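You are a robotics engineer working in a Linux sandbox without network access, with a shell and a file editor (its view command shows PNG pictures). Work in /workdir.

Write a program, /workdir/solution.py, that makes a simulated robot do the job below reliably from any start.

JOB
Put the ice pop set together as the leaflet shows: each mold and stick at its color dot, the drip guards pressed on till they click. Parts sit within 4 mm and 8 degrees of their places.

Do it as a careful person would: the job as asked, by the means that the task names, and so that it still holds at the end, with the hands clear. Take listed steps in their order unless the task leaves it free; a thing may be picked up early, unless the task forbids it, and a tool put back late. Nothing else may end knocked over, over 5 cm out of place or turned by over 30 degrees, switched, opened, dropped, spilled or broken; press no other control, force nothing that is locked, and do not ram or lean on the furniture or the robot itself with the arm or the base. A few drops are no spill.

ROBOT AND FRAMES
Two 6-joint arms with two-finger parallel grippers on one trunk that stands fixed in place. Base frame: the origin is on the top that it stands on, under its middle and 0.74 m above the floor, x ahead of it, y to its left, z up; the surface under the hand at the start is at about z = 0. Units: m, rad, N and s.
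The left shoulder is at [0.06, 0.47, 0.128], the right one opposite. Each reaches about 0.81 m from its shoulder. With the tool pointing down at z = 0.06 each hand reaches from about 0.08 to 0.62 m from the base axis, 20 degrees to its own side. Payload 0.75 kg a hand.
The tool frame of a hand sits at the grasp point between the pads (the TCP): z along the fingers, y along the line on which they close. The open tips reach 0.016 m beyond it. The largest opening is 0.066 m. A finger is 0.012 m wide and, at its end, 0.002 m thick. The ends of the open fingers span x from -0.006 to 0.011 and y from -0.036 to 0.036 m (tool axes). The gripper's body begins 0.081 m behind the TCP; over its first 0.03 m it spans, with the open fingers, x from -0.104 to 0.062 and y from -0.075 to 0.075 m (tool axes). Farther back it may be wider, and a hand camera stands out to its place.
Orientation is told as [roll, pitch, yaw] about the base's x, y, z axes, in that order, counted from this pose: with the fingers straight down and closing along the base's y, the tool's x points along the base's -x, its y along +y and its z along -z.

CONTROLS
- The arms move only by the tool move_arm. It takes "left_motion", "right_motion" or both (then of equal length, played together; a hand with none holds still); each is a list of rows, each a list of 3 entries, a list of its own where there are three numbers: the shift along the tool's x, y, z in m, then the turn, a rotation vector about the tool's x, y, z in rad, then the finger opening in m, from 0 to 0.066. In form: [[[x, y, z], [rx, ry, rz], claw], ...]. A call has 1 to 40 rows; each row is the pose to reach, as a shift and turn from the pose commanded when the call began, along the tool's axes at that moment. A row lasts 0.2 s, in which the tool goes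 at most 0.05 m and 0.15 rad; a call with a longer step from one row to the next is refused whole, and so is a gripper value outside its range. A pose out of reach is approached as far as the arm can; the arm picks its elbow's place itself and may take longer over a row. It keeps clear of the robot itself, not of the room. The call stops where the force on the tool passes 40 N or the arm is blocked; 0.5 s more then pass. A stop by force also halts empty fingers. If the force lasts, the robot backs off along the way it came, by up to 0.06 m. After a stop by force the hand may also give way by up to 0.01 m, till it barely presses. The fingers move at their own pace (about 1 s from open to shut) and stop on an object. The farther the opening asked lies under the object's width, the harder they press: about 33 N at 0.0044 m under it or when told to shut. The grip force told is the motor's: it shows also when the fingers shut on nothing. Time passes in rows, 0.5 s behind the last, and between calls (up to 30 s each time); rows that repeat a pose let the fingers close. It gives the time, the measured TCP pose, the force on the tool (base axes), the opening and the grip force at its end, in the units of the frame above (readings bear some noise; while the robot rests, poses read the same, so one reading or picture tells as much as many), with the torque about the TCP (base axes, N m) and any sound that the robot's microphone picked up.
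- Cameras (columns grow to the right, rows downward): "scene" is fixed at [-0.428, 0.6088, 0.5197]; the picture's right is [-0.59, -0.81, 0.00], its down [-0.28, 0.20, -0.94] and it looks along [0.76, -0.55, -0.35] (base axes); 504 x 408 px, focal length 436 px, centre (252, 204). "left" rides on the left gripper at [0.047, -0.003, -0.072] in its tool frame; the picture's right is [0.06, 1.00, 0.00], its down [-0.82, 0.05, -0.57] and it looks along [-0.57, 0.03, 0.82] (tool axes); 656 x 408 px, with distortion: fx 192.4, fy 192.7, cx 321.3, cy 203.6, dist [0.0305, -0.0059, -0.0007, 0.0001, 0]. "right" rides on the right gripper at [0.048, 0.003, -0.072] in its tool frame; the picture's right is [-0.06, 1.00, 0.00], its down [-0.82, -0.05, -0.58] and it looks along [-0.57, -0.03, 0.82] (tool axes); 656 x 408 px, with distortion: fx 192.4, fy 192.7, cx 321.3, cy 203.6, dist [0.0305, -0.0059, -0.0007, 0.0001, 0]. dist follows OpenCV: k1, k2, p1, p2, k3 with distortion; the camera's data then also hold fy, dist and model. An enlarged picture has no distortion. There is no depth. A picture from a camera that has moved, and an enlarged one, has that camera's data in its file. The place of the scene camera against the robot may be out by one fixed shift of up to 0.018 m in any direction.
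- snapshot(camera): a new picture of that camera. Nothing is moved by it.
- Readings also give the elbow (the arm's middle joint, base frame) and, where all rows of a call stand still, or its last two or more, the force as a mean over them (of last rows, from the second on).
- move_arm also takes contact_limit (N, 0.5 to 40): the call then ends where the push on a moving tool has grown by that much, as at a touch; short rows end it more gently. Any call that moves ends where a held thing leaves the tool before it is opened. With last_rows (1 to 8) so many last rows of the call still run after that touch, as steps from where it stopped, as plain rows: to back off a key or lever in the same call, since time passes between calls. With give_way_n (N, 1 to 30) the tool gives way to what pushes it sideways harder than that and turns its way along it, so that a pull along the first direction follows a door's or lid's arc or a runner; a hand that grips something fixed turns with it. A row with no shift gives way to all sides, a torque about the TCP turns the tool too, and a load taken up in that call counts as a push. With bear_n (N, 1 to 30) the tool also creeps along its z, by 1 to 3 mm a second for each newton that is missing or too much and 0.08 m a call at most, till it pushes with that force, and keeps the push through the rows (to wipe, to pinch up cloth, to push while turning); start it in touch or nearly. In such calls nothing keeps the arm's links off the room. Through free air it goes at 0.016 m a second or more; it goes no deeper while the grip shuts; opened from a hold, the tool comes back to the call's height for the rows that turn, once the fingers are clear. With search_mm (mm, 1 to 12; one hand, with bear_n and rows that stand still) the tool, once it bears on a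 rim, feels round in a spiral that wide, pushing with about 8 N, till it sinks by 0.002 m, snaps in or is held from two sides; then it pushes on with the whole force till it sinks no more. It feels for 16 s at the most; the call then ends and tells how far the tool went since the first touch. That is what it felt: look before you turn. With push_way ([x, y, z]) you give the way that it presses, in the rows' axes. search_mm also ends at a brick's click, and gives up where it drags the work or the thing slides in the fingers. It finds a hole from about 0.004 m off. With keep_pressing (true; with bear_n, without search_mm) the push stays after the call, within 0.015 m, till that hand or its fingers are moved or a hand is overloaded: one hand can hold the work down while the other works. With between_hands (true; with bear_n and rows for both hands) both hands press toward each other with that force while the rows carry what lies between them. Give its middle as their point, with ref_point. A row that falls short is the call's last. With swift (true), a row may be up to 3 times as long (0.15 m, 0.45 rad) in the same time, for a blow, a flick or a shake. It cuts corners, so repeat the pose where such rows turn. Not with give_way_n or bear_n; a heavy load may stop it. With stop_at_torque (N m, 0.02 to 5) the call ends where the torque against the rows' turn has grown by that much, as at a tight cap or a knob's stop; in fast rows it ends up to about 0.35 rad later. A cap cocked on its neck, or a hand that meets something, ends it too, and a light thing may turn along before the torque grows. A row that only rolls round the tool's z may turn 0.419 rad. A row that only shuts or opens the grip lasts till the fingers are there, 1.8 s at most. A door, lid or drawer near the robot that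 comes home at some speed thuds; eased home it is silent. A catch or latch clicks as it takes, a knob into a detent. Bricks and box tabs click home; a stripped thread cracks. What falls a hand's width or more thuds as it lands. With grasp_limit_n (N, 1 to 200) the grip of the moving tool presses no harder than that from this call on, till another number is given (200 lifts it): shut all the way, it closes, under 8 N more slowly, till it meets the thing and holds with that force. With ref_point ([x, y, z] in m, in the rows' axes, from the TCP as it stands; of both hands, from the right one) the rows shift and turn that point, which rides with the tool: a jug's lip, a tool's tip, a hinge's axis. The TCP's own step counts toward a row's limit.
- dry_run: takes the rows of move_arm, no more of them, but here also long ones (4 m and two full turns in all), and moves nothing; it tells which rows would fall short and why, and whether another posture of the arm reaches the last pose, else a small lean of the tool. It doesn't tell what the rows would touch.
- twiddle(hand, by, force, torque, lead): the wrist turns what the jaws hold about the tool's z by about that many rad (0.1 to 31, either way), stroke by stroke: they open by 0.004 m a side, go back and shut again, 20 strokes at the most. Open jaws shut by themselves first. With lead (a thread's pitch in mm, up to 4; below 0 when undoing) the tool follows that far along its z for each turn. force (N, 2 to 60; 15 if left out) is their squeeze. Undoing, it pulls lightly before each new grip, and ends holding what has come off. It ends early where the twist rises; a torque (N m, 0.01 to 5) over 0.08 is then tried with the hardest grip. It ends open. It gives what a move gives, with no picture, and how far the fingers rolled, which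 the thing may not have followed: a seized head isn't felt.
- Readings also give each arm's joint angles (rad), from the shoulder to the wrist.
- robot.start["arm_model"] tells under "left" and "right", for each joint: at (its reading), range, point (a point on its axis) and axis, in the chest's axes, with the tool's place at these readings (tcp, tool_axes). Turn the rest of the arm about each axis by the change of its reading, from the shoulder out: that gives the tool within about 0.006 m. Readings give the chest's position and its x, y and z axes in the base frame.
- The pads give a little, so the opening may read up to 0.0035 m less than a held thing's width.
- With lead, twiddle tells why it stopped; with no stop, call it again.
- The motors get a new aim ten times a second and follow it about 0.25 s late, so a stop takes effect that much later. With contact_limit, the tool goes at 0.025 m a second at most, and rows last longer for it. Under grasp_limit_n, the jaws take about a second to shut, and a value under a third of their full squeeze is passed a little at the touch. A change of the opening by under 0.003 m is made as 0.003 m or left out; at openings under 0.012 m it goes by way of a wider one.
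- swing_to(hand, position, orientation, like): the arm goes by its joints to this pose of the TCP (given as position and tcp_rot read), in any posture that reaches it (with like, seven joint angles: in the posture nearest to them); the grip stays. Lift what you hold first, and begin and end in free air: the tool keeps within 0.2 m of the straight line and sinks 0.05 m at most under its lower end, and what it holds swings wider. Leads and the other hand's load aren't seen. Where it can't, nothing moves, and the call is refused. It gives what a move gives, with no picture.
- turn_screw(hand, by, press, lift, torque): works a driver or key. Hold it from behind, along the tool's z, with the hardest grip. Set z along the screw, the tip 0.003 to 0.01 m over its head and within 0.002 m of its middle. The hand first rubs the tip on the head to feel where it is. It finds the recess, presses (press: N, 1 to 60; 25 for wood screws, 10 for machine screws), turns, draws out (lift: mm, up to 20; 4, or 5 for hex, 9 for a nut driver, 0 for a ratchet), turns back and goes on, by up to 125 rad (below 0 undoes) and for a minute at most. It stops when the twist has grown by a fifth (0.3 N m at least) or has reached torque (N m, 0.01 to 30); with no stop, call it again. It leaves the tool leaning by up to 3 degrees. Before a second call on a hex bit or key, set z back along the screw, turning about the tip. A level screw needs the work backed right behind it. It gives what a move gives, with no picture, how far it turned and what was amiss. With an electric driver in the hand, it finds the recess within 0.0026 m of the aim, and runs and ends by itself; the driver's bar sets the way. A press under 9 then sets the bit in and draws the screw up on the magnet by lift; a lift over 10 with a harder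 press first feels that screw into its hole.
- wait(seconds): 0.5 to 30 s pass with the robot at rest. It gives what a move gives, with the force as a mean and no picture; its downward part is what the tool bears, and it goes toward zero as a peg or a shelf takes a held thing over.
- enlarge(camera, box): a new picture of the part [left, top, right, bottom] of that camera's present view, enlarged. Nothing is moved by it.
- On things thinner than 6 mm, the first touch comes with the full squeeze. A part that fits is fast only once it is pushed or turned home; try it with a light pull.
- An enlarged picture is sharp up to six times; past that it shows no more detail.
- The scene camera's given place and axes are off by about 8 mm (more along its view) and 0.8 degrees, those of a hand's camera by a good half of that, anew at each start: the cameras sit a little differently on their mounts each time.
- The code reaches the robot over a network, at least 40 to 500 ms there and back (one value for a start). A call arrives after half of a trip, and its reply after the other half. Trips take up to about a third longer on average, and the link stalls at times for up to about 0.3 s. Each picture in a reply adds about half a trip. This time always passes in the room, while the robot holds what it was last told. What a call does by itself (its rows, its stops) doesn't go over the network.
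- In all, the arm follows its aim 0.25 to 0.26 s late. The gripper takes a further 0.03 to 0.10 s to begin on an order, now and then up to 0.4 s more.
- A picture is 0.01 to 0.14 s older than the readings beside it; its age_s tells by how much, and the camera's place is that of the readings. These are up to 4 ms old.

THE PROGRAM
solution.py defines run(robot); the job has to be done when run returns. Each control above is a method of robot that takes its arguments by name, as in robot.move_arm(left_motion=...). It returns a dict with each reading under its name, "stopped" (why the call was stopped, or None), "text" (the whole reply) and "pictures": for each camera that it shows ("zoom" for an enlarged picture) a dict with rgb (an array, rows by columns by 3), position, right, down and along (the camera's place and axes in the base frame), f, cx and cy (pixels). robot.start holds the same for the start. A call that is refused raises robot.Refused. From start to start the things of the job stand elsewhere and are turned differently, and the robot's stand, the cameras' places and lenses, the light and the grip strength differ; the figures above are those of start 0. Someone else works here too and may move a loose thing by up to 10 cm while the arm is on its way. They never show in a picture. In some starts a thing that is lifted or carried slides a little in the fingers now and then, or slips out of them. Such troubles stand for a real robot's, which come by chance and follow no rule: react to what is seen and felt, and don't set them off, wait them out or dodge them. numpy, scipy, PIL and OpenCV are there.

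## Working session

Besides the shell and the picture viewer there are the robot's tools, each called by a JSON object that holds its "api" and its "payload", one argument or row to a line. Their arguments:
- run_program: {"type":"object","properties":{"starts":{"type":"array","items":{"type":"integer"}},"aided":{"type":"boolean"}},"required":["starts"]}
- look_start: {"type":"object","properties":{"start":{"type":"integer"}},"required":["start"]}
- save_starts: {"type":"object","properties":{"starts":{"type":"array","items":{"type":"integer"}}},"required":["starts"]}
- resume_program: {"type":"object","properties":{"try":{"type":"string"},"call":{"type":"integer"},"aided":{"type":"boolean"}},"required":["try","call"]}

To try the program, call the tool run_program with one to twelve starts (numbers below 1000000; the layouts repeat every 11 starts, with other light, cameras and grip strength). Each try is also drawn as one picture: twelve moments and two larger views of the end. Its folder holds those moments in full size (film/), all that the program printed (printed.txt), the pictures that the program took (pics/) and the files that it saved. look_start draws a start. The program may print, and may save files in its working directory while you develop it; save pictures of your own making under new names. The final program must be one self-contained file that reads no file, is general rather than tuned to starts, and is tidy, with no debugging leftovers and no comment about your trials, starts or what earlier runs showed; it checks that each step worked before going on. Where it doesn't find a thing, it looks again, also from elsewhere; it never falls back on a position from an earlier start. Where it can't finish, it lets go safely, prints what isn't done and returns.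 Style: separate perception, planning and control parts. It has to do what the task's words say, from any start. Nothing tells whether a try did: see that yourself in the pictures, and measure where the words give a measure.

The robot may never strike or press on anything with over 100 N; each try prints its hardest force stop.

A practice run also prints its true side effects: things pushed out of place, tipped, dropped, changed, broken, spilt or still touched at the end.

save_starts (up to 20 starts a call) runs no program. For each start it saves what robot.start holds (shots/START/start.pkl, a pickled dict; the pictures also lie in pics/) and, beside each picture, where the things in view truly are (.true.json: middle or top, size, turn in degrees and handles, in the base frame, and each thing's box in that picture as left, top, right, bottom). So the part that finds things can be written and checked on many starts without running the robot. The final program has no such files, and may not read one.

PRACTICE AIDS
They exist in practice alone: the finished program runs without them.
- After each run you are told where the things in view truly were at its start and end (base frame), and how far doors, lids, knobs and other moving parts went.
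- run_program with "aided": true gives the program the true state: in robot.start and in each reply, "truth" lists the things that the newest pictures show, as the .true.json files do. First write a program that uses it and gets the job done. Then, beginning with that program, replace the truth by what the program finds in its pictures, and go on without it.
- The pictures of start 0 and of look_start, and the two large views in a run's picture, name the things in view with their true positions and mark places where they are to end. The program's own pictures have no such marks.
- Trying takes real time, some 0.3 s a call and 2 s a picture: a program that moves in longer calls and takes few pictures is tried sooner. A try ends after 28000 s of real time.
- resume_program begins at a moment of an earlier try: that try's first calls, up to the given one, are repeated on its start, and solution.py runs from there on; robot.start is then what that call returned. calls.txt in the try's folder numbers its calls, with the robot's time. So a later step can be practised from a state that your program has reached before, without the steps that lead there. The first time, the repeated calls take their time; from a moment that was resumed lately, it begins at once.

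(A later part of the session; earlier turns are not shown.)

```bash
cd /workdir; wc -l src/*.py dev/*.py
```

```text
   121 src/a_geometry.py
   103 src/b_robot.py
   149 src/c_parts.py
   327 src/d_perception.py
    76 src/e_calibration.py
   151 src/e_scene.py
   342 src/f_planning.py
   222 src/h_control.py
   378 src/j_job.py
   130 dev/ef.py
    25 dev/fake.py
    15 dev/lay.py
   120 dev/lib.py
    12 dev/mont.py
    19 dev/plot.py
    26 dev/record.py
    54 dev/rl.py
   162 dev/sim.py
  1885 dev/sol.py
     9 dev/t1.py
    20 dev/t10.py
    18 dev/t11.py
    13 dev/t12.py
    22 dev/t13.py
     8 dev/t14.py
    16 dev/t15.py
    18 dev/t16.py
    19 dev/t17.py
    21 dev/t18.py
    19 dev/t19.py
    18 dev/t2.py
    39 dev/t20.py
    15 dev/t21.py
    26 dev/t22.py
    17 dev/t23.py
    37 dev/t3.py
    16 dev/t4.py
    20 dev/t5.py
    13 dev/t6.py
    15 dev/t7.py
    15 dev/t8.py
    25 dev/t9.py
    25 dev/trace_hooks.py
    58 dev/x_close.py
    38 dev/x_data.py
    14 dev/x_fine.py
  4891 total
```

```bash
cd /workdir; cat src/a_geometry.py src/b_robot.py src/c_parts.py
```

```text
"""Puts the ice pop set together: molds into the stand, drip guards pressed on, sticks through the guards.

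The file runs from the general to the particular: geometry, models, perception, planning, control, and the job.
Poses are 4 x 4 matrices in the base frame; most functions take stacks of them as well.
"""
import itertools
from dataclasses import dataclass, field

import cv2
import numpy as np
from scipy import ndimage
from scipy.spatial import ConvexHull
from scipy.spatial.transform import Rotation

# ---------------------------------------------------------------------------------------------------------------------
# Geometry
# ---------------------------------------------------------------------------------------------------------------------

X, Y, Z = 0, 1, 2
MM = 0.001
DEG = np.pi / 180


def make_pose(rotation, position):
    rotation, position = np.asarray(rotation, float), np.asarray(position, float)
    pose = np.zeros(np.broadcast_shapes(rotation.shape[:-2], position.shape[:-1]) + (4, 4))
    pose[..., :3, :3], pose[..., :3, 3], pose[..., 3, 3] = rotation, position, 1
    return pose


def shift(x=0.0, y=0.0, z=0.0):
    return make_pose(np.eye(3), np.stack(np.broadcast_arrays(x, y, z), -1))


def turn(axis, angle):
    i, j = (axis + 1) % 3, (axis + 2) % 3
    pose = np.zeros(np.shape(angle) + (4, 4))
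    pose[..., axis, axis] = pose[..., 3, 3] = 1
    pose[..., i, i] = pose[..., j, j] = np.cos(angle)
    pose[..., j, i], pose[..., i, j] = np.sin(angle), -np.sin(angle)
    return pose


def invert(pose):
    back = np.swapaxes(pose[..., :3, :3], -1, -2)
    return make_pose(back, -(back @ pose[..., :3, 3:])[..., 0])


def place_points(pose, points):
    return points @ np.swapaxes(pose[..., :3, :3], -1, -2) + pose[..., None, :3, 3]


def from_twist(twist):
    """The pose of a shift (first three numbers) and a rotation vector (last three)."""
    twist = np.asarray(twist, float)
    rotation = Rotation.from_rotvec(twist[..., 3:].reshape(-1, 3)).as_matrix()
    return make_pose(rotation.reshape(twist.shape[:-1] + (3, 3)), twist[..., :3])


def to_twist(pose):
    vector = Rotation.from_matrix(pose[..., :3, :3].reshape(-1, 3, 3)).as_rotvec()
    return np.concatenate([pose[..., :3, 3], vector.reshape(pose.shape[:-2] + (3,))], -1)


def blend(start, end, shares):
    """Poses on the straight way from one pose to another."""
    twist = to_twist(invert(start) @ end)
    return start[..., None, :, :] @ from_twist(np.asarray(shares)[:, None] * twist[..., None, :])


def length(vectors):
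    return np.linalg.norm(vectors, axis=-1)


def unit(vectors):
    return vectors / (length(vectors)[..., None] + 1e-12)


def apart(first, second):
    """Distance and angle between two poses."""
    twist = to_twist(invert(first) @ second)
    return length(twist[..., :3]), length(twist[..., 3:])


def heading_of(pose):
    return np.arctan2(pose[..., Y, X], pose[..., X, X])


def combinations(*axes):
    """Flat arrays that run through every combination of the given values."""
    return [values.ravel() for values in np.meshgrid(*axes, indexing="ij")]


def rounded_outline(half_x, half_y, radius, z, facets=4):
    """Corners of a rounded rectangle, counterclockwise."""
    corners = []
    for quarter, (sx, sy) in enumerate([(1, 1), (-1, 1), (-1, -1), (1, -1)]):
        for angle in (quarter + np.linspace(0, 1, facets + 1)) * np.pi / 2:
            corners.append([sx * (half_x - radius) + radius * np.cos(angle),
                            sy * (half_y - radius) + radius * np.sin(angle), z])
    return np.array(corners)


@dataclass
class Block:
    """An obstacle: a box whose edges along its z are rounded."""
    pose: np.ndarray
    half: tuple
    radius: float = 0.0

    def distance(self, points):
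        beyond = np.abs((points - self.pose[:3, 3]) @ self.pose[:3, :3]) - self.half
        x, y, z = beyond[:, X] + self.radius, beyond[:, Y] + self.radius, beyond[:, Z]
        side = np.hypot(np.maximum(x, 0), np.maximum(y, 0)) + np.minimum(np.maximum(x, y), 0) - self.radius
        return np.hypot(np.maximum(side, 0), np.maximum(z, 0)) + np.minimum(np.maximum(side, z), 0)

    @staticmethod
    def rod(start, end, radius):
        start, end = np.asarray(start, float), np.asarray(end, float)
        rotation = Rotation.align_vectors([end - start], [[0, 0, 1]])[0].as_matrix()
        return Block(make_pose(rotation, (start + end) / 2), (radius, radius, length(end - start) / 2), radius)
# ---------------------------------------------------------------------------------------------------------------------
# Models: the robot
# ---------------------------------------------------------------------------------------------------------------------

SIDES = ("left", "right")
SHOULDER = {"left": np.array([0.06, 0.47, 0.128]), "right": np.array([0.06, -0.47, 0.128])}
JOINT_SIGNS = {"left": np.array([-1, 1, 1, -1, 1, -1]), "right": np.ones(6)}
JOINT_AXES = (Z, Y, Y, X, Y, X)
JOINT_LOW = np.array([-2.9, -1.72, 0.45, -1.9, 0.3, -2.97])
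JOINT_HIGH = np.array([2.9, 1.17, 2.9, 1.9, 2.14, 2.97])
UPPER_ARM, FOREARM, HAND = (0.06, 0.0, 0.3), 0.3, 0.2
POINTING_DOWN = turn(Y, np.pi)
WIDEST = 0.066

# Cross sections of a finger from its tip back: z, least and greatest x, inner and outer face beyond the jaw's line.
FINGER_SECTIONS = MM * np.array([(16, -3, 10, 0, 2), (0, -9, 15, 1.5, 10), (-20, -17, 21, 4, 21),
                                 (-45, -27, 29, 7, 30), (-75, -19, 20, 8, 30)])
# The rest of the hand as boxes (x from, to, y from, to, z from, to): rail, camera, motor, bracket, wrist.
HAND_BOXES = MM * np.array([(-22, 22, -77, 77, -99, -76), (25, 62, -16, 16, -95, -70), (-40, 28, -30, 30, -135, -95),
                            (-118, -40, -26, 26, -138, -95), (-32, 32, -38, 38, -222, -135)])
FIXED_BLOCKS = [Block.rod((0, 0, 0), (0, 0, 0.046), 0.049), Block.rod((0, 0, 0), (0, 0, 0.1), 0.041),
                Block.rod((0, 0, 0.09), (-0.26, 0, 0.8), 0.024)]
for _x, _y, _z in SHOULDER.values():
    FIXED_BLOCKS += [Block.rod((_x, _y, 0), (_x, _y, 0.02), 0.108), Block.rod((_x, _y, 0), (_x, _y, 0.17), 0.078),
                     Block(shift(_x - 0.14, _y, 0.03), (0.07, 0.06, 0.03))]


def link_poses(side, joints):
    """The poses of the six joints and, last, of the tool."""
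    joints = np.asarray(joints, float) - [0, 0, np.pi / 2, 0, 0, 0]
    steps = [shift(*SHOULDER[side]), np.eye(4), shift(*UPPER_ARM), shift(FOREARM), np.eye(4), np.eye(4)]
    poses = [np.eye(4)]
    for index, (step, axis) in enumerate(zip(steps, JOINT_AXES)):
        poses.append(poses[-1] @ step @ turn(axis, joints[..., index]))
    return poses[1:] + [poses[-1] @ shift(HAND) @ turn(Y, np.pi / 2)]


def tool_pose(side, joints):
    return link_poses(side, joints)[-1]


def solve_joints(side, pose):
    """The elbow-up joint angles for a tool pose; not a number where it is out of reach."""
    wrist = pose[..., :3, 3] - HAND * pose[..., :3, Z] - SHOULDER[side]
    upper, reach = length(UPPER_ARM), length(wrist)
    with np.errstate(invalid="ignore"):
        at_shoulder = np.arccos((upper ** 2 + reach ** 2 - FOREARM ** 2) / (2 * upper * reach))
        at_elbow = np.arccos((upper ** 2 + FOREARM ** 2 - reach ** 2) / (2 * upper * FOREARM))
    waist = np.arctan2(wrist[..., Y], wrist[..., X])
    upper_rise = np.arctan2(wrist[..., Z], length(wrist[..., :2])) + at_shoulder
    forearm_dip = np.pi - at_elbow - upper_rise
    shoulder = np.arctan2(UPPER_ARM[Z], UPPER_ARM[X]) - upper_rise
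    rest = invert(turn(Z, waist) @ turn(Y, forearm_dip)) @ pose @ turn(Y, -np.pi / 2)
    return np.stack([waist, shoulder, forearm_dip + np.pi / 2 - shoulder, np.arctan2(rest[..., 1, 0], -rest[..., 2, 0]),
                     np.arccos(np.clip(rest[..., 0, 0], -1, 1)), np.arctan2(rest[..., 0, 1], rest[..., 0, 2])], -1)


def joint_room(joints):
    """How far the joints are from their nearest limit; below zero where they cannot be reached."""
    return np.nan_to_num(np.minimum(joints - JOINT_LOW, JOINT_HIGH - joints).min(-1), nan=-1.0)


def jacobian(side, joints, point=None):
    """Shift of a point on the tool and turn of the tool (rows) for a turn of each joint (columns)."""
    *poses, tool = link_poses(side, joints)
    point = tool[..., :3, 3] if point is None else point
    return np.stack([np.concatenate([np.cross(pose[..., :3, axis], point - pose[..., :3, 3]), pose[..., :3, axis]], -1)
                     for pose, axis in zip(poses, JOINT_AXES)], -1)


def gravity_load(side, joints):
    """Roughly the torque of the arm's weight on each joint."""
    poses = link_poses(side, joints)
    masses = [(1, 0.8, (0.04, 0, 0.2)), (2, 0.73, (0.19, 0, 0)), (4, 0.11, (0.046, 0, 0)), (5, 0.5, (0.11, 0, 0.01))]
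    load = np.zeros(np.shape(joints))
    for link, mass, centre in masses:
        point = place_points(poses[link], np.array([centre]))[..., 0, :]
        load[..., :link + 1] -= 9.81 * mass * jacobian(side, joints, point)[..., Z, :link + 1]
    return load


def finger_corners(opening, sign, sections=FINGER_SECTIONS):
    return np.array([(x, sign * (opening / 2 + y), z) for z, *rest in sections for x in rest[:2] for y in rest[2:]])


def box_surface(box, spacing):
    axes = [np.linspace(low, high, int(np.ceil((high - low) / spacing)) + 1) for low, high in np.reshape(box, (3, 2))]
    points = np.stack(combinations(*axes), -1)
    return points[np.isclose(points[..., None], np.reshape(box, (3, 2))).any((1, 2))]


def hand_spheres(opening):
    """Spheres (x, y, z, radius) that cover the hand with the margin that it needs."""
    spheres = []
    for z in MM * np.array([16, 12, 7, 0, -8, -17, -27, -38, -50, -62, -74]):
        low, high, inner, outer = [np.interp(-z, -FINGER_SECTIONS[:, 0], column) for column in FINGER_SECTIONS.T[1:]]
        spheres += [(x, sign * (opening / 2 + y), z, 1.2 * MM + 0.04 * (0.016 - z)) for sign in (-1, 1)
                    for x in np.linspace(low, high, 3 if z > -0.01 else 4) for y in (inner, outer)]
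    spheres += [(*point, 7 * MM) for point in BODY_POINTS]
    return np.array(spheres)


BODY_POINTS = np.vstack([box_surface(box, spacing) for box, spacing in zip(HAND_BOXES, (0.023, 0.02, 0.04, 0.027, 0.045))])
# ---------------------------------------------------------------------------------------------------------------------
# Models: the parts. Each has its origin in its middle, z up as it finally stands, x across its thin side.
# ---------------------------------------------------------------------------------------------------------------------

CONTOUR, CREASE, MARK = 0, 1, 2


def loft(*outlines):
    """The corners of a convex piece from outlines given in millimetres."""
    return MM * np.vstack([rounded_outline(*outline) for outline in outlines])


def edge_samples(start, end, first, second, kind, spacing):
    """Rows of point, direction, the normals of the faces on either side, kind and length, along one edge."""
    count = max(1, round(length(end - start) / spacing))
    return [[*(start + (index + 0.5) / count * (end - start)), *unit(end - start), *first, *second, kind,
             length(end - start) / count] for index in range(count)]


class Shape:
    """A part as convex pieces, with flat outlines (marks) that show from above, some through a rim (window)."""

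    def __init__(self, name, pieces, marks=(), window=None, spacing=2.5 * MM, marks_only=False):
        self.name, self.window = name, window
        self.corners, self.planes, rows = np.vstack(pieces), [], []
        self.half = np.abs(self.corners).max(0)
        self.pieces = pieces
        for corners in pieces:
            hull = ConvexHull(corners)
            self.planes.append(np.unique(hull.equations.round(7), axis=0))
            for facet, corner in itertools.product(range(len(hull.simplices)), range(3)):
                other = hull.neighbors[facet, corner]
                first, second = hull.equations[facet, :3], hull.equations[other, :3]
                if other > facet and first @ second < 0.99999 and not marks_only:
                    start, end = corners[np.delete(hull.simplices[facet], corner)]
                    rows += edge_samples(start, end, first, second, CREASE if first @ second < 0.3 else CONTOUR, spacing)
        for corners in marks:
            for start, end in zip(corners, np.roll(corners, -1, 0)):
                if length(end - start) > 1e-6:
                    rows += edge_samples(start, end, (0, 0, 1), unit(np.cross(end - start, (0, 0, 1))), MARK, spacing)
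        rows = np.array(rows)
        self.points, self.directions, self.first, self.second = np.split(rows[:, :12], 4, 1)
        self.kinds, self.lengths = rows[:, 12], rows[:, 13]
        self.filling = self.samples(48)
        self.boxes = [np.column_stack([corners.min(0), corners.max(0)]) for corners in pieces]

    def samples(self, count, margin=1.0 * MM):
        """Points that fill the part, evenly up to its corners."""
        points = np.random.default_rng(0).uniform(-1, 1, (6000, 3)) * self.half
        points = points[np.any([(points @ planes[:, :3].T + planes[:, 3]).max(1) < -margin for planes in self.planes], 0)]
        chosen, gaps = [], length(points)
        for _ in range(count):
            chosen.append(points[np.argmax(gaps)])
            gaps = np.minimum(gaps if len(chosen) > 1 else np.inf, length(points - chosen[-1]))
        return np.array(chosen)

    def resting(self, rotation):
        """The pose with this rotation in which the part touches the table."""
        return shift(z=-place_points(rotation, self.corners)[..., Z].min(-1)) @ rotation

    def hides(self, eye, points):
        """Which points (in the part's frame) lie behind the part as seen from the eye."""
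        hidden = np.zeros(len(points), bool)
        for planes in self.planes:
            at_eye, at_points = planes[:, :3] @ eye + planes[:, 3] + 2e-4, points @ planes[:, :3].T + planes[:, 3] + 2e-4
            with np.errstate(divide="ignore", invalid="ignore"):
                crossing = at_eye / (at_eye - at_points)
            enters = np.where(at_eye > 0, np.where(at_points < 0, crossing, 2), 0).max(1)
            leaves = np.where((at_eye <= 0) & (at_points > 0), crossing, 1).min(1)
            hidden |= enters < leaves
        return hidden

    def edges_seen(self, eye):
        """The indices of the edge samples that show from the eye, and which of them lie on the outline."""
        rays = unit(eye - self.points)
        first, second = (self.first * rays).sum(1), (self.second * rays).sum(1)
        mark = self.kinds == MARK
        outline = ~mark & (first * second < 0)
        seen = outline | ((self.kinds == CREASE) & (first > 0.15) & (second > 0.15))
        seen[seen] = ~self.hides(eye, self.points[seen])
        through = first > 0.15
        if self.window is not None:
            depth = (self.half[Z] - self.points[:, Z]) / np.maximum(first, 0.15)
            through &= (depth < 1e-4) | (np.abs(self.points + rays * depth[:, None])[:, :2] < self.window).all(1)
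        indices = np.flatnonzero(seen | (mark & through))
        return indices, outline[indices]


SLOT_PITCH, SLOT_Y, DOT_Y = 0.062, 0.008, -0.034
SLOT_X = (np.arange(4) - 1.5) * SLOT_PITCH
STAND = Shape("stand", [loft((130, 50, 9.5, -9), (130, 50, 9.5, 9))],
              [loft((130, 50, 9.5, 9))] + [loft((12, 23, 4.5, 9)) + (x, SLOT_Y, 0) for x in SLOT_X]
              + [loft((7.8, 7.8, 7.8, 9.3)) + (x, DOT_Y, 0) for x in SLOT_X], spacing=5 * MM, marks_only=True)
MOLD = Shape("mold", [loft((9.7, 21.4, 2.5, -44.3), (14, 25, 5.3, 44.5))], [loft((12, 23, 3.5, 44.5))])
GUARD = Shape("drip guard", [loft((18, 29, 5.8, -1.5), (18, 29, 5.8, 9)), loft((10.7, 21.9, 2.4, -9), (10.7, 21.9, 2.4, -1))],
              [loft((15.6, 26.6, 4.4, 9)), loft((15.4, 26.5, 4.4, 1.6)), loft((2.7, 7.2, 0.5, 1.2))],
              window=(15.6 * MM, 26.6 * MM))
STICK = Shape("stick", [(loft((21.8, 10.8, 3.5, -5), (21.8, 10.8, 3.5, 5)) + (34.1 * MM, 0, 0))[:, ::-1],
                        MM * np.array([(x, y * side, z) for x in (-1.5, 1.5) for side in (-1, 1)
                                       for y, z in ((3, -56), (5.7, -48), (5.7, 13))])])

# The ways in which each part can lie: a turn about one of its axes, in degrees.
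RESTS = {STAND: [(X, 0)],
         MOLD: [(X, 0), (X, 180)] + [(axis, angle) for axis in (X, Y) for angle in (70, 88, 106)],
         GUARD: [(X, 0), (X, 180)] + [(axis, angle) for axis in (X, Y) for angle in (25, 55, 90, 155)],
         STICK: [(X, 0), (X, 90), (Y, 70), (Y, 90), (Y, 110)]}
BOARD_TOP = 0.008
MOLD_BOARD_HALF, STICK_BOARD_HALF = np.array([0.085, 0.105]), np.array([0.1, 0.12])
MOLD_HOLDERS = [shift(x, y, 0.012) for x in (-0.042, 0.042) for y in (-0.052, 0.052)]
MOLD_HOLDER_HALF, STICK_HOLDER_HALF = (0.02, 0.031, 0.012), (0.014, 0.014, 0.022)


@dataclass
class Step:
    """How one kind of part goes onto what comes before it (its base), and how it is handled."""
    base: Shape
    seat: float  # height of its middle over that of its base
    depth: float  # how far it sinks into its base
    lift: float  # how far it has to rise to come free of a holder
    grips: tuple  # heights at which it can be gripped, the best first
    setbacks: tuple  # how far the pads may stay short of its middle
    wide_cost: float  # drawback of a grip across its wide side
    lookout: tuple  # how far aside of and above its entry it is held to see the base
    drops: tuple  # how far over its seat it may be let go
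    rests: tuple  # the ways in which it may be put down for a new grip


STEPS = {MOLD: Step(STAND, seat=0.0395, depth=0.014, lift=0.04, grips=(0.028, 0.01), setbacks=(0, 0.004, 0.008),
                    wide_cost=0.3, lookout=(0.02, 0.035), drops=(0,), rests=((X, 0), (Y, 87.2), (X, 87.7))),
         GUARD: Step(MOLD, seat=0.0475, depth=0.007, lift=0.03, grips=(0.004,), setbacks=(0, 0.004),
                     wide_cost=1.0, lookout=(0.03, 0.035), drops=(0,), rests=((X, 0), (Y, 90), (X, 90))),
         STICK: Step(GUARD, seat=-0.011, depth=0.068, lift=0.05, grips=(0.038,), setbacks=(0, 0.004, 0.008, 0.011),
                     wide_cost=0.5, lookout=(0.0, 0.022), drops=(0, 0.02, 0.035), rests=((Y, 90),))}
TRAY_FLOOR = 1.4 * MM


@dataclass(eq=False)
class Part:
    shape: Shape
    colour: int
    pose: np.ndarray

    def blocks(self):
        return [Block(self.pose @ shift(*box.mean(1)), np.ptp(box, axis=1) / 2, 1.5 * MM) for box in self.shape.boxes]

    def spheres(self):
        """Spheres (x, y, z, radius) that cover the part."""
        points = place_points(self.pose, np.vstack([box_surface(box, 0.015) for box in self.shape.boxes]))
        return np.column_stack([points, np.full(len(points), 2 * MM)])
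```

```bash
cd /workdir; cat src/d_perception.py src/e_calibration.py
```

```text
# ---------------------------------------------------------------------------------------------------------------------
# Perception
# ---------------------------------------------------------------------------------------------------------------------

NEAR_BOX, WIDE_BOX = (130, 0, 526, 246), (60, 0, 596, 333)
UNSEEN, DARK, OTHER, TABLE, WOOD, WHITE, RED, ORANGE, GREEN, BLUE = range(10)
COLOUR_NAMES = {RED: "red", ORANGE: "orange", GREEN: "green", BLUE: "blue"}


def tints(rgb):
    """For each pixel the logarithms of red over green and of blue over green, and of the brightest of the three."""
    logs = np.log(cv2.GaussianBlur(rgb, (0, 0), 1).astype(np.float32) + 8)
    return logs[..., ::2] - logs[..., 1:2], logs.max(-1)


class Palette:
    """The tint of the table in one camera, as its views show it, and that of white things, which follows from it."""
    USUAL_TABLE = (-0.085, -0.075)
    BETWEEN_ARMS = np.stack(combinations(np.arange(-0.05, 0.45, 0.005), np.arange(-0.5, 0.5, 0.005), [0.0]), -1)

    def __init__(self, views=()):
        samples = [[self.USUAL_TABLE] * 20]
        for view in views:
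            row, column, shown = view.locate(self.BETWEEN_ARMS)
            samples.append(tints(view.rgb)[0][row[shown], column[shown]])
        red, blue = np.vstack(samples).T
        greenish, steps = (red + blue < -0.06) & (np.abs(red - blue) < 0.25), np.arange(-0.5, 0.5, 0.01)
        counts = cv2.GaussianBlur(np.histogram2d(red[greenish], blue[greenish], bins=steps)[0], (0, 0), 2.5)
        self.table = steps[list(np.unravel_index(counts.argmax(), counts.shape))] + 0.005
        self.white = (self.table[0] - self.table[1] + 0.03) * np.array([0.5, -0.5])

    def labels(self, rgb):
        tint, light = tints(rgb)
        red, blue = np.moveaxis(tint - np.float32(self.white), -1, 0)
        smooth = cv2.blur(tint, (3, 3))
        # Lamps and shadows shift a tint between warm and cool, but hardly between green and magenta.
        metric = np.array([[1 / 0.2, 1 / 0.07], [-1 / 0.2, 1 / 0.07]], np.float32)
        from_table, from_white = [length((smooth - np.float32(centre)) @ metric) for centre in (self.table, self.white)]
        reddest_wood = 0.57 - 0.31 * np.exp(np.minimum(light - 5.55, 0) / 0.45)
        rules = {DARK: light < np.log(36), RED: (red > 0.35) & (blue > 0.1 - 0.5 * red),
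                 GREEN: (red < -0.2) & (blue < -0.3), BLUE: (red < -0.25) & (blue > 0.18),
                 ORANGE: (red > reddest_wood) & (blue < -0.4 * red), WOOD: (red > 0.06) & (blue < -0.22) & (red - blue > 0.34),
                 TABLE: (from_table < from_white) & (from_table < 2.6), WHITE: from_white < 2.4}
        return np.select(list(rules.values()), list(rules), OTHER).astype(np.uint8)


def camera_pose(picture):
    axes = Rotation.from_matrix(np.column_stack([picture["right"], picture["down"], picture["along"]]))
    return make_pose(axes.as_matrix(), picture["position"])


class View:
    """An enlarged, hence undistorted, picture of a hand's camera."""

    def __init__(self, picture, calibration, opening):
        self.rgb, self.calibration, self.opening = picture["rgb"], calibration, opening
        self.focal, self.centre = picture["f"], np.array([picture["cx"], picture["cy"]]) - 0.5
        self.joints = solve_joints(calibration.side, camera_pose(picture) @ invert(calibration.mount))
        self.update()

    def update(self, finger_margin=1.5 * MM):
        """Takes the camera's place, and where the fingers hide the scene, from the present calibration."""
        self.camera = self.calibration.camera(self.joints)
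        self.labels = self.calibration.palette.labels(self.rgb)
        self.free = np.ones(self.rgb.shape[:2], np.uint8)
        rail = box_surface(HAND_BOXES[0], 1.0)
        for corners in (finger_corners(self.opening, -1), finger_corners(self.opening, 1), rail):
            seen = place_points(invert(self.calibration.eye), corners)
            seen = (seen[:, None] + finger_margin * np.array([(1, 1, 0), (1, -1, 0), (-1, 1, 0), (-1, -1, 0)])).reshape(-1, 3)
            cv2.fillConvexPoly(self.free, cv2.convexHull(self.pixels(seen).round().astype(np.int32)), 0)
        self.free[:3], self.free[-3:], self.free[:, :3], self.free[:, -3:] = 0, 0, 0, 0

    def pixels(self, seen):
        """Where points in the camera's frame fall in the picture."""
        return self.focal * seen[..., :2] / np.maximum(seen[..., 2:], 0.004) + self.centre

    def locate(self, points):
        """Row and column of points of the base frame, and whether the picture shows that place."""
        back = invert(self.camera)
        x, y, z = (back[:3, :3] @ points.reshape(-1, 3).T + back[:3, 3:]).astype(np.float32).reshape(3, *points.shape[:-1])
        scale = np.float32(self.focal) / np.maximum(z, 0.004)
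        row = np.clip(y * scale + np.float32(self.centre[Y] + 0.5), 0, self.free.shape[0] - 1).astype(np.int32)
        column = np.clip(x * scale + np.float32(self.centre[X] + 0.5), 0, self.free.shape[1] - 1).astype(np.int32)
        return row, column, (self.free[row, column] > 0) & (z > 0.02)

    def profiles(self, pixels, normals, offsets):
        """The picture's colours across edges, smoothed along them."""
        along = normals[:, None, ::-1] * (1, -1)
        across = pixels[:, None] + offsets[..., None] * normals[:, None]
        return sum(cv2.remap(self.rgb, (across + step * along).astype(np.float32), None, cv2.INTER_LINEAR,
                             borderMode=cv2.BORDER_REPLICATE).astype(np.float32) for step in (-1.5, -0.5, 0.5, 1.5)) / 4


@dataclass
class Fit:
    pose: np.ndarray
    quality: float = 0.0  # the share of the expected edges that were found
    support: float = 0.0  # their number
    information: np.ndarray = None  # how firmly they fix the pose
    filled: float = 0.0  # how well the part's colour fills it
    agreement: float = 0.0  # that, less how far the colour runs on round it

    @property
    def merit(self):
        return self.quality + self.agreement


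@dataclass
class Edges:
    """Expected edges: how they move (pixels) with the pose, and the edge strength at offsets across each."""
    motion: np.ndarray
    offsets: np.ndarray
    strength: np.ndarray
    weights: np.ndarray
    scale: np.ndarray


def hidden(eye, points, parts):
    """Which of the points lie behind one of the parts."""
    behind = np.zeros(len(points), bool)
    for part in parts:
        back = invert(part.pose)
        behind |= part.shape.hides(place_points(back, eye[None])[0], place_points(back, points))
    return behind


def measure_edges(view, shape, pose, frame, reach, hiders):
    to_camera = invert(view.camera) @ pose
    indices, outline = shape.edges_seen(invert(to_camera)[:3, 3])
    points = place_points(pose, shape.points[indices])
    shown = view.locate(points)[2]
    shown[shown] = ~hidden(view.camera[:3, 3], points[shown], hiders)
    if shown.sum() < 4:
        return None
    indices, outline, points = indices[shown], outline[shown], points[shown]
    seen = place_points(to_camera, shape.points[indices])
    pixels, scale = view.pixels(seen), view.focal / seen[:, Z]
    along = (view.pixels(seen + 1e-4 * shape.directions[indices] @ to_camera[:3, :3].T) - pixels) / 1e-4
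    normals = unit(along)[:, ::-1] * (1, -1)
    offsets = np.linspace(-1, 1, 41) * np.maximum(reach * scale, 4.0)[:, None]
    half_step = np.maximum(0.8, 0.5 * (offsets[:, 1:2] - offsets[:, :1]))
    change = np.log((view.profiles(pixels, normals, offsets + half_step) + 20)
                    / (view.profiles(pixels, normals, offsets - half_step) + 20))
    light = change.mean(-1)
    strength = np.hypot(light, 1.5 * length(change - light[..., None]))
    push = np.column_stack([normals, -(normals * seen[:, :2]).sum(1) / seen[:, Z]]) * scale[:, None]
    push = push @ (invert(view.camera) @ frame)[:3, :3]
    motion = np.hstack([push, np.cross(place_points(invert(frame), points), push)])
    weights = shape.lengths[indices] * length(along) / scale / (2.5 * MM)
    return Edges(motion, offsets, strength, weights * np.where(outline | (shape.kinds[indices] == MARK), 1, 0.3), scale)


def edge_peaks(edges):
    """Places and merits (0 to 1) of the strength's peaks across each edge."""
    before, at, after = edges.strength[:, :-2], edges.strength[:, 1:-1], edges.strength[:, 2:]
    step = edges.offsets[:, 1:2] - edges.offsets[:, :1]
    places = edges.offsets[:, 1:-1] + step * np.clip(0.5 * (before - after) / np.minimum(before - 2 * at + after, -1e-6), -1, 1)
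    merits = np.clip((at - 0.025) / 0.1, 0, 1) * (at / (at.max(1, keepdims=True) + 1e-6)) ** 0.3
    return places, merits * ((at > before) & (at >= after))


def search_twist(edges, twist, spread, reach, random):
    """Samples its way to the twist that lays the most edges on peaks; for starts too rough to refine."""
    merits = np.pad(edge_peaks(edges)[1], ((0, 0), (1, 1)))
    motion = edges.motion / (edges.offsets[:, 1:2] - edges.offsets[:, :1])
    mean, covariance, rows = twist, np.diag(np.square(spread)), np.arange(len(motion))
    for width in (5, 3.5, 2.5, 1.8, 1.3, 1):
        nearness = np.exp(-0.5 * ((np.arange(41)[:, None] - np.arange(41)) / width) ** 2)
        reward = np.pad((merits[:, :, None] * nearness).max(1), ((0, 0), (1, 1)), constant_values=0.1)
        samples = random.multivariate_normal(mean, covariance, 400, method="eigh")
        columns = np.clip((samples - twist) @ motion.T + 21.5, 0, 42).astype(int)
        scores = reward[rows, columns] @ edges.weights / edges.weights.sum() - 0.004 * np.square(samples / spread).sum(1)
        best = samples[np.argsort(-scores)[:30]]
        mean, covariance = best.mean(0), 1.3 * np.cov(best.T) + 0.1 * covariance
    return mean


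def fit_edges(shape, pose, views, spread, frame, reach, hiders):
    """Lays a shape on the edges in the views. It may shift and turn by about `spread` along the axes of `frame`."""
    frame = shift(*pose[:3, 3]) if frame is None else frame
    start, twist, spread, random = invert(frame) @ pose, np.zeros(6), np.asarray(spread), np.random.default_rng(0)
    reaches = [reach * 0.5 ** step for step in range(6) if reach * 0.5 ** step > 2 * MM] + [2 * MM, 1 * MM]
    for stage, reach in enumerate(reaches):
        moved = frame @ from_twist(twist)
        found = [measure_edges(view, shape, moved @ start, make_pose(frame[:3, :3], moved[:3, 3]), reach, hiders) for view in views]
        found = [vars(edges).values() for edges in found if edges is not None]
        if not found:
            return Fit(pose)
        edges, before = Edges(*map(np.concatenate, zip(*found))), twist
        if stage == 0 and reach > 3 * MM:
            twist = search_twist(edges, twist, spread, reach, random)
        places, merits = edge_peaks(edges)
        finest = np.hypot(0.45, 0.15 * MM * edges.scale)
        for share in (0.2, 0.14, 0.1, 0.1, 0, 0, 0) if stage == len(reaches) - 1 else (0.2, 0.15, 0.1, 0.1):
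            width = np.maximum(share * reach * edges.scale, finest)
            misses = places - (edges.motion @ (twist - before))[:, None]
            likely = merits * np.exp(-0.5 * (misses / width[:, None]) ** 2)
            trust = edges.weights / (likely.sum(1) + 0.1) / width ** 2
            information = 0.25 * (edges.motion.T * trust * likely.sum(1)) @ edges.motion
            pull = 0.25 * edges.motion.T @ (trust * (likely * misses).sum(1)) - twist / spread ** 2
            twist = twist + np.linalg.solve(information + np.diag(spread ** -2.0), pull)
    hits = np.minimum(3 * merits, 1) * np.exp(-0.5 * (misses / (1.5 * finest[:, None])) ** 4)
    support = hits.max(1) @ edges.weights
    return Fit(frame @ from_twist(twist) @ start, support / edges.weights.sum(), support, information)


def labels_at(view, labels, points):
    row, column, shown = view.locate(points)
    return labels[row, column] * shown


def unexplained(view, known, colour=None):
    """The view's labels without what the known parts cover; the given colour stays where they have another."""
    labels = view.labels.copy()
    for part in known:
        covered = np.zeros_like(labels)
        for corners in part.shape.pieces:
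            seen = place_points(invert(view.camera) @ part.pose, corners)
            if seen[:, Z].min() > 0.01:
                outline = cv2.convexHull(view.pixels(seen).round().astype(np.int32))
                cv2.fillConvexPoly(covered, outline, 1)
                cv2.polylines(covered, [outline], True, 1, 3)
        labels[(covered > 0) & ((labels != colour) | (part.colour == colour))] = UNSEEN
    return labels


class Finder:
    """Looks for a part of one shape and colour: first where the colour agrees in all views, then by its edges."""

    def __init__(self, shape, colour, views, known=()):
        self.shape, self.colour, self.views, self.known = shape, colour, views, known
        self.labels = [unexplained(view, known, colour) for view in views]
        self.around = rounded_outline(shape.half[X] + 0.012, shape.half[Y] + 0.012, 0.012, 0, 2)
        self.weights = np.array([0, 0.1, 0.7, 1, 1, 1] + [0.5] * 4, np.float32)
        self.weights[colour] = 1

    def share(self, points, doubt=0.3):
        """The share of each row of points that has the colour, over all views and a fraction of one without it."""
        hits, total = 0, doubt * points.shape[-2]
        for view, labels in zip(self.views, self.labels):
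            found = labels_at(view, labels, points)
            hits, total = hits + (found == self.colour).sum(-1), total + self.weights[found].sum(-1)
        return hits / total

    def agreement(self, poses, count=None):
        """How well the colour fills the part in these poses and ends round it."""
        halo = 0.7 if self.colour == WHITE else 0.2
        return self.share(place_points(poses, self.shape.filling[:count])) - halo * self.share(place_points(poses, self.around))

    def guesses(self, supports, count, yaw_step):
        """Poses at rest on these points that agree with the colour, the best first."""
        random, poses = np.random.default_rng(0), []
        for axis, angle in RESTS[self.shape]:
            rest = self.shape.resting(turn(axis, angle * DEG))
            middle = place_points(rest, self.shape.filling).mean(0)
            centres = supports + (0, 0, middle[Z])
            centres = random.permutation(centres[self.share(centres[:, None]) > 0.4])[:count * 8 // len(RESTS[self.shape])]
            yaws = np.arange(0, 360 if angle % 180 or self.shape is STAND else 180, yaw_step) * DEG
            poses.append((shift(*centres.T)[:, None] @ turn(Z, yaws) @ shift(*-middle) @ rest).reshape(-1, 4, 4))
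        poses = np.concatenate(poses)
        scores = self.agreement(poses, 16)
        order = np.argsort(-scores)
        return poses[order[scores[order] > 0.35]]

    def spots(self, supports):
        """The places where such a part may lie, the likeliest first."""
        centres, spots = self.guesses(supports, 200, 30)[:, :3, 3], []
        while len(centres):
            spots.append(centres[0])
            centres = centres[length(centres[:, :2] - centres[0, :2]) > 0.7 * length(self.shape.half[:2]) + 0.015]
        return spots

    def polish(self, pose):
        """Samples its way to the nearby pose that agrees best with the colour."""
        spread = np.array([0.005, 0.005, 0.003, 0.1, 0.1, 0.15]) * (1, 1, *[self.shape is not STAND] * 3, 1) + 1e-6
        random, mean, width, frame = np.random.default_rng(0), np.zeros(6), spread, shift(*pose[:3, 3])
        for _ in range(5):
            twists = random.normal(mean, width, (120, 6))
            poses = frame @ from_twist(twists) @ invert(frame) @ pose
            sunk = np.maximum(-place_points(poses, self.shape.filling)[..., Z].min(1), 0)
            scores = self.agreement(poses) - 0.003 * np.square(twists / spread).sum(1) - 10 * sunk
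            best = twists[np.argsort(-scores)[:15]]
            mean, width = best.mean(0), 0.8 * best.std(0) + 0.3 * width
        return frame @ from_twist(mean) @ invert(frame) @ pose

    def fit(self, pose, spread=(0.004, 0.004, 0.004, 0.1, 0.1, 0.1), frame=None, reach=5 * MM):
        """Lays the part on its edges near a pose."""
        fit = fit_edges(self.shape, pose, self.views, spread, frame, reach, self.known)
        fit.filled, fit.agreement = self.share(place_points(fit.pose, self.shape.filling), 0.02), self.agreement(fit.pose)
        return fit

    def identify(self, supports, spot):
        """The best fit, in whatever way of lying, near a spot."""
        near = length(supports[:, :2] - spot[:2]) < 0.02 + 0.2 * length(self.shape.half)
        poses, fits = self.guesses(supports[near], 150, 15), [Fit(shift(*spot))]
        while len(poses) and len(fits) < 8:
            fits.append(self.fit(self.polish(poses[0])))
            alike = np.einsum("ji,nji->ni", poses[0, :3, :3], poses[:, :3, :3])
            poses = poses[(alike[:, Z] < 0.93) | ((alike[:, X] if self.shape is STAND else np.abs(alike[:, X])) < 0.8)]
        return max(fits, key=lambda fit: fit.merit)


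def sight_stand(view, guess, known=()):
    """The stand in a view whose camera may be some centimetres and degrees from where it is thought to be."""
    finder = Finder(STAND, WHITE, [view], known)
    fits = [finder.fit(guess @ turn(Z, flip), [0.008] * 3 + [0.04] * 3, view.camera, reach)
            for flip in (0, np.pi) for reach in (0.03, 0.015, 0.006)]
    return finder.fit(max(fits, key=lambda fit: fit.quality).pose, [0.01] * 3 + [0.1] * 3, reach=2 * MM)


def refit(part, view, known, level):
    """A part that should be within some millimetres of its pose; `level` if it cannot have tilted or risen."""
    spread = (0.003, 0.003, 0.001, 0.01, 0.01, 0.03) if level else (0.003, 0.003, 0.002, 0.04, 0.04, 0.05)
    finder = Finder(part.shape, part.colour, [view], known)
    return max((finder.fit(part.pose, spread, reach=reach) for reach in (2 * MM, 5 * MM)), key=lambda fit: fit.quality)


def fit_in_hand(view, part, pads):
    """A held part, which can only have slid and turned between the pads."""
    finder, spread = Finder(part.shape, part.colour, [view]), (0.003, 0.0007, 0.003, 0.015, 0.1, 0.015)
    fits = [finder.fit(part.pose, spread, pads, reach) for reach in (2 * MM, 5 * MM)]
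    if max(fit.quality for fit in fits) < 0.75:
        x, z, angle = combinations(np.linspace(-0.012, 0.012, 7), np.linspace(-0.012, 0.016, 8), np.linspace(-0.8, 0.8, 13))
        poses = pads @ shift(x, 0, z) @ turn(Y, angle) @ invert(pads) @ part.pose
        best = np.argsort(-finder.share(place_points(poses, part.shape.filling)))
        fits += [finder.fit(pose, spread, pads) for pose in poses[best[:100:5]]]
    return max(fits, key=lambda fit: fit.quality + fit.filled)
class Calibration:
    """Where an arm truly is for its readings: offsets of its joints, of its camera's mount and of its base."""
    SPREAD = np.array([0.02, 0.02, 0.02, 0.05, 0.03, 0.03] + [0.005] * 3 + [0.008] * 3 + [0.003] * 3 + [0.006] * 3)

    def __init__(self, side, mount, palette, errors=np.zeros(18)):
        self.side, self.mount, self.palette = side, mount, palette
        self.adopt(errors)

    def adopt(self, errors):
        self.errors = errors
        self.base = shift(*SHOULDER[self.side]) @ from_twist(errors[12:]) @ shift(*-SHOULDER[self.side])
        self.eye = self.mount @ from_twist(errors[6:12])

    def links(self, joints):
        return [self.base @ pose for pose in link_poses(self.side, joints + self.errors[:6])]

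    def tool(self, joints):
        return self.base @ tool_pose(self.side, joints + self.errors[:6])

    def camera(self, joints):
        return self.tool(joints) @ self.eye

    def joints(self, tool):
        return solve_joints(self.side, invert(self.base) @ tool) - self.errors[:6]

    def sensitivity(self, joints, stand):
        """How the stand seems to shift and turn (in its own frame) for each error, then for a move on the table."""
        seen = invert(self.camera(joints)) @ stand
        changed = [Calibration(self.side, self.mount, None, self.errors + step).camera(joints) for step in 1e-5 * np.eye(18)]
        slopes = np.moveaxis(to_twist(invert(seen) @ invert(np.array(changed)) @ stand), 0, -1) / 1e-5
        return np.concatenate([slopes, np.broadcast_to(np.eye(6)[:, [0, 1, 5]], slopes.shape[:-1] + (3,))], -1)


class Sighting:
    """The stand as one view shows it: its pose in the camera's frame, and how firmly (in its own frame)."""
    NOISE = np.array([0.4 * MM, 0.4 * MM, 0.5 * MM, 0.003, 0.002, 0.002])

    def __init__(self, view, fit):
        rotation = np.kron(np.eye(2), fit.pose[:3, :3])
        doubt = np.linalg.inv(rotation.T @ fit.information @ rotation + np.eye(6)) + np.diag(self.NOISE ** 2)
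        self.view, self.seen = view, invert(view.camera) @ fit.pose
        self.firmness, self.misfit = np.linalg.cholesky(np.linalg.inv(doubt)).T, 0.0


def level_stand(pose):
    return shift(pose[X, 3], pose[Y, 3], STAND.half[Z]) @ turn(Z, heading_of(pose))


def calibrate(calibrations, sightings):
    """Finds the errors with which all sightings show the stand in one place on the table; returns that place."""
    spread = np.concatenate([Calibration.SPREAD] * len(calibrations) + [np.full(3, 100)])
    stand = level_stand(sightings[-1].view.camera @ sightings[-1].seen)
    for tolerance in (np.inf, 30, 10, 5, 4, 4):
        errors = np.concatenate([calibration.errors for calibration in calibrations] + [np.zeros(3)])
        information, pull = np.diag(spread ** -2.0), -errors / spread ** 2
        for sighting in sightings:
            calibration, joints = sighting.view.calibration, sighting.view.joints
            miss = sighting.firmness @ to_twist(invert(stand) @ calibration.camera(joints) @ sighting.seen)
            slope = np.zeros((6, len(spread)))
            columns = np.r_[18 * calibrations.index(calibration) + np.arange(18), -3:0]
            slope[:, columns] = sighting.firmness @ calibration.sensitivity(joints, stand)
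            sighting.misfit = length(miss)
            trust = 1 / (1 + (sighting.misfit / tolerance) ** 2)
            information, pull = information + trust * slope.T @ slope, pull + trust * slope.T @ miss
        *steps, (x, y, yaw) = np.split(np.linalg.solve(information, pull), 18 * np.arange(1, len(calibrations) + 1))
        for calibration, step in zip(calibrations, steps):
            calibration.adopt(calibration.errors + step)
        stand = stand @ shift(x, y) @ turn(Z, yaw)
    return stand


def read_dots(stand, views):
    """The colour of the dot at each slot."""
    dots = place_points(stand, np.array([rounded_outline(0.004, 0.004, 0.004, 0.009) + (x, DOT_Y, 0) for x in SLOT_X]))
    labels = np.hstack([labels_at(view, view.labels, dots) for view in views])
    return max(itertools.permutations(COLOUR_NAMES), key=lambda order: (labels == np.array(order)[:, None]).sum())
```

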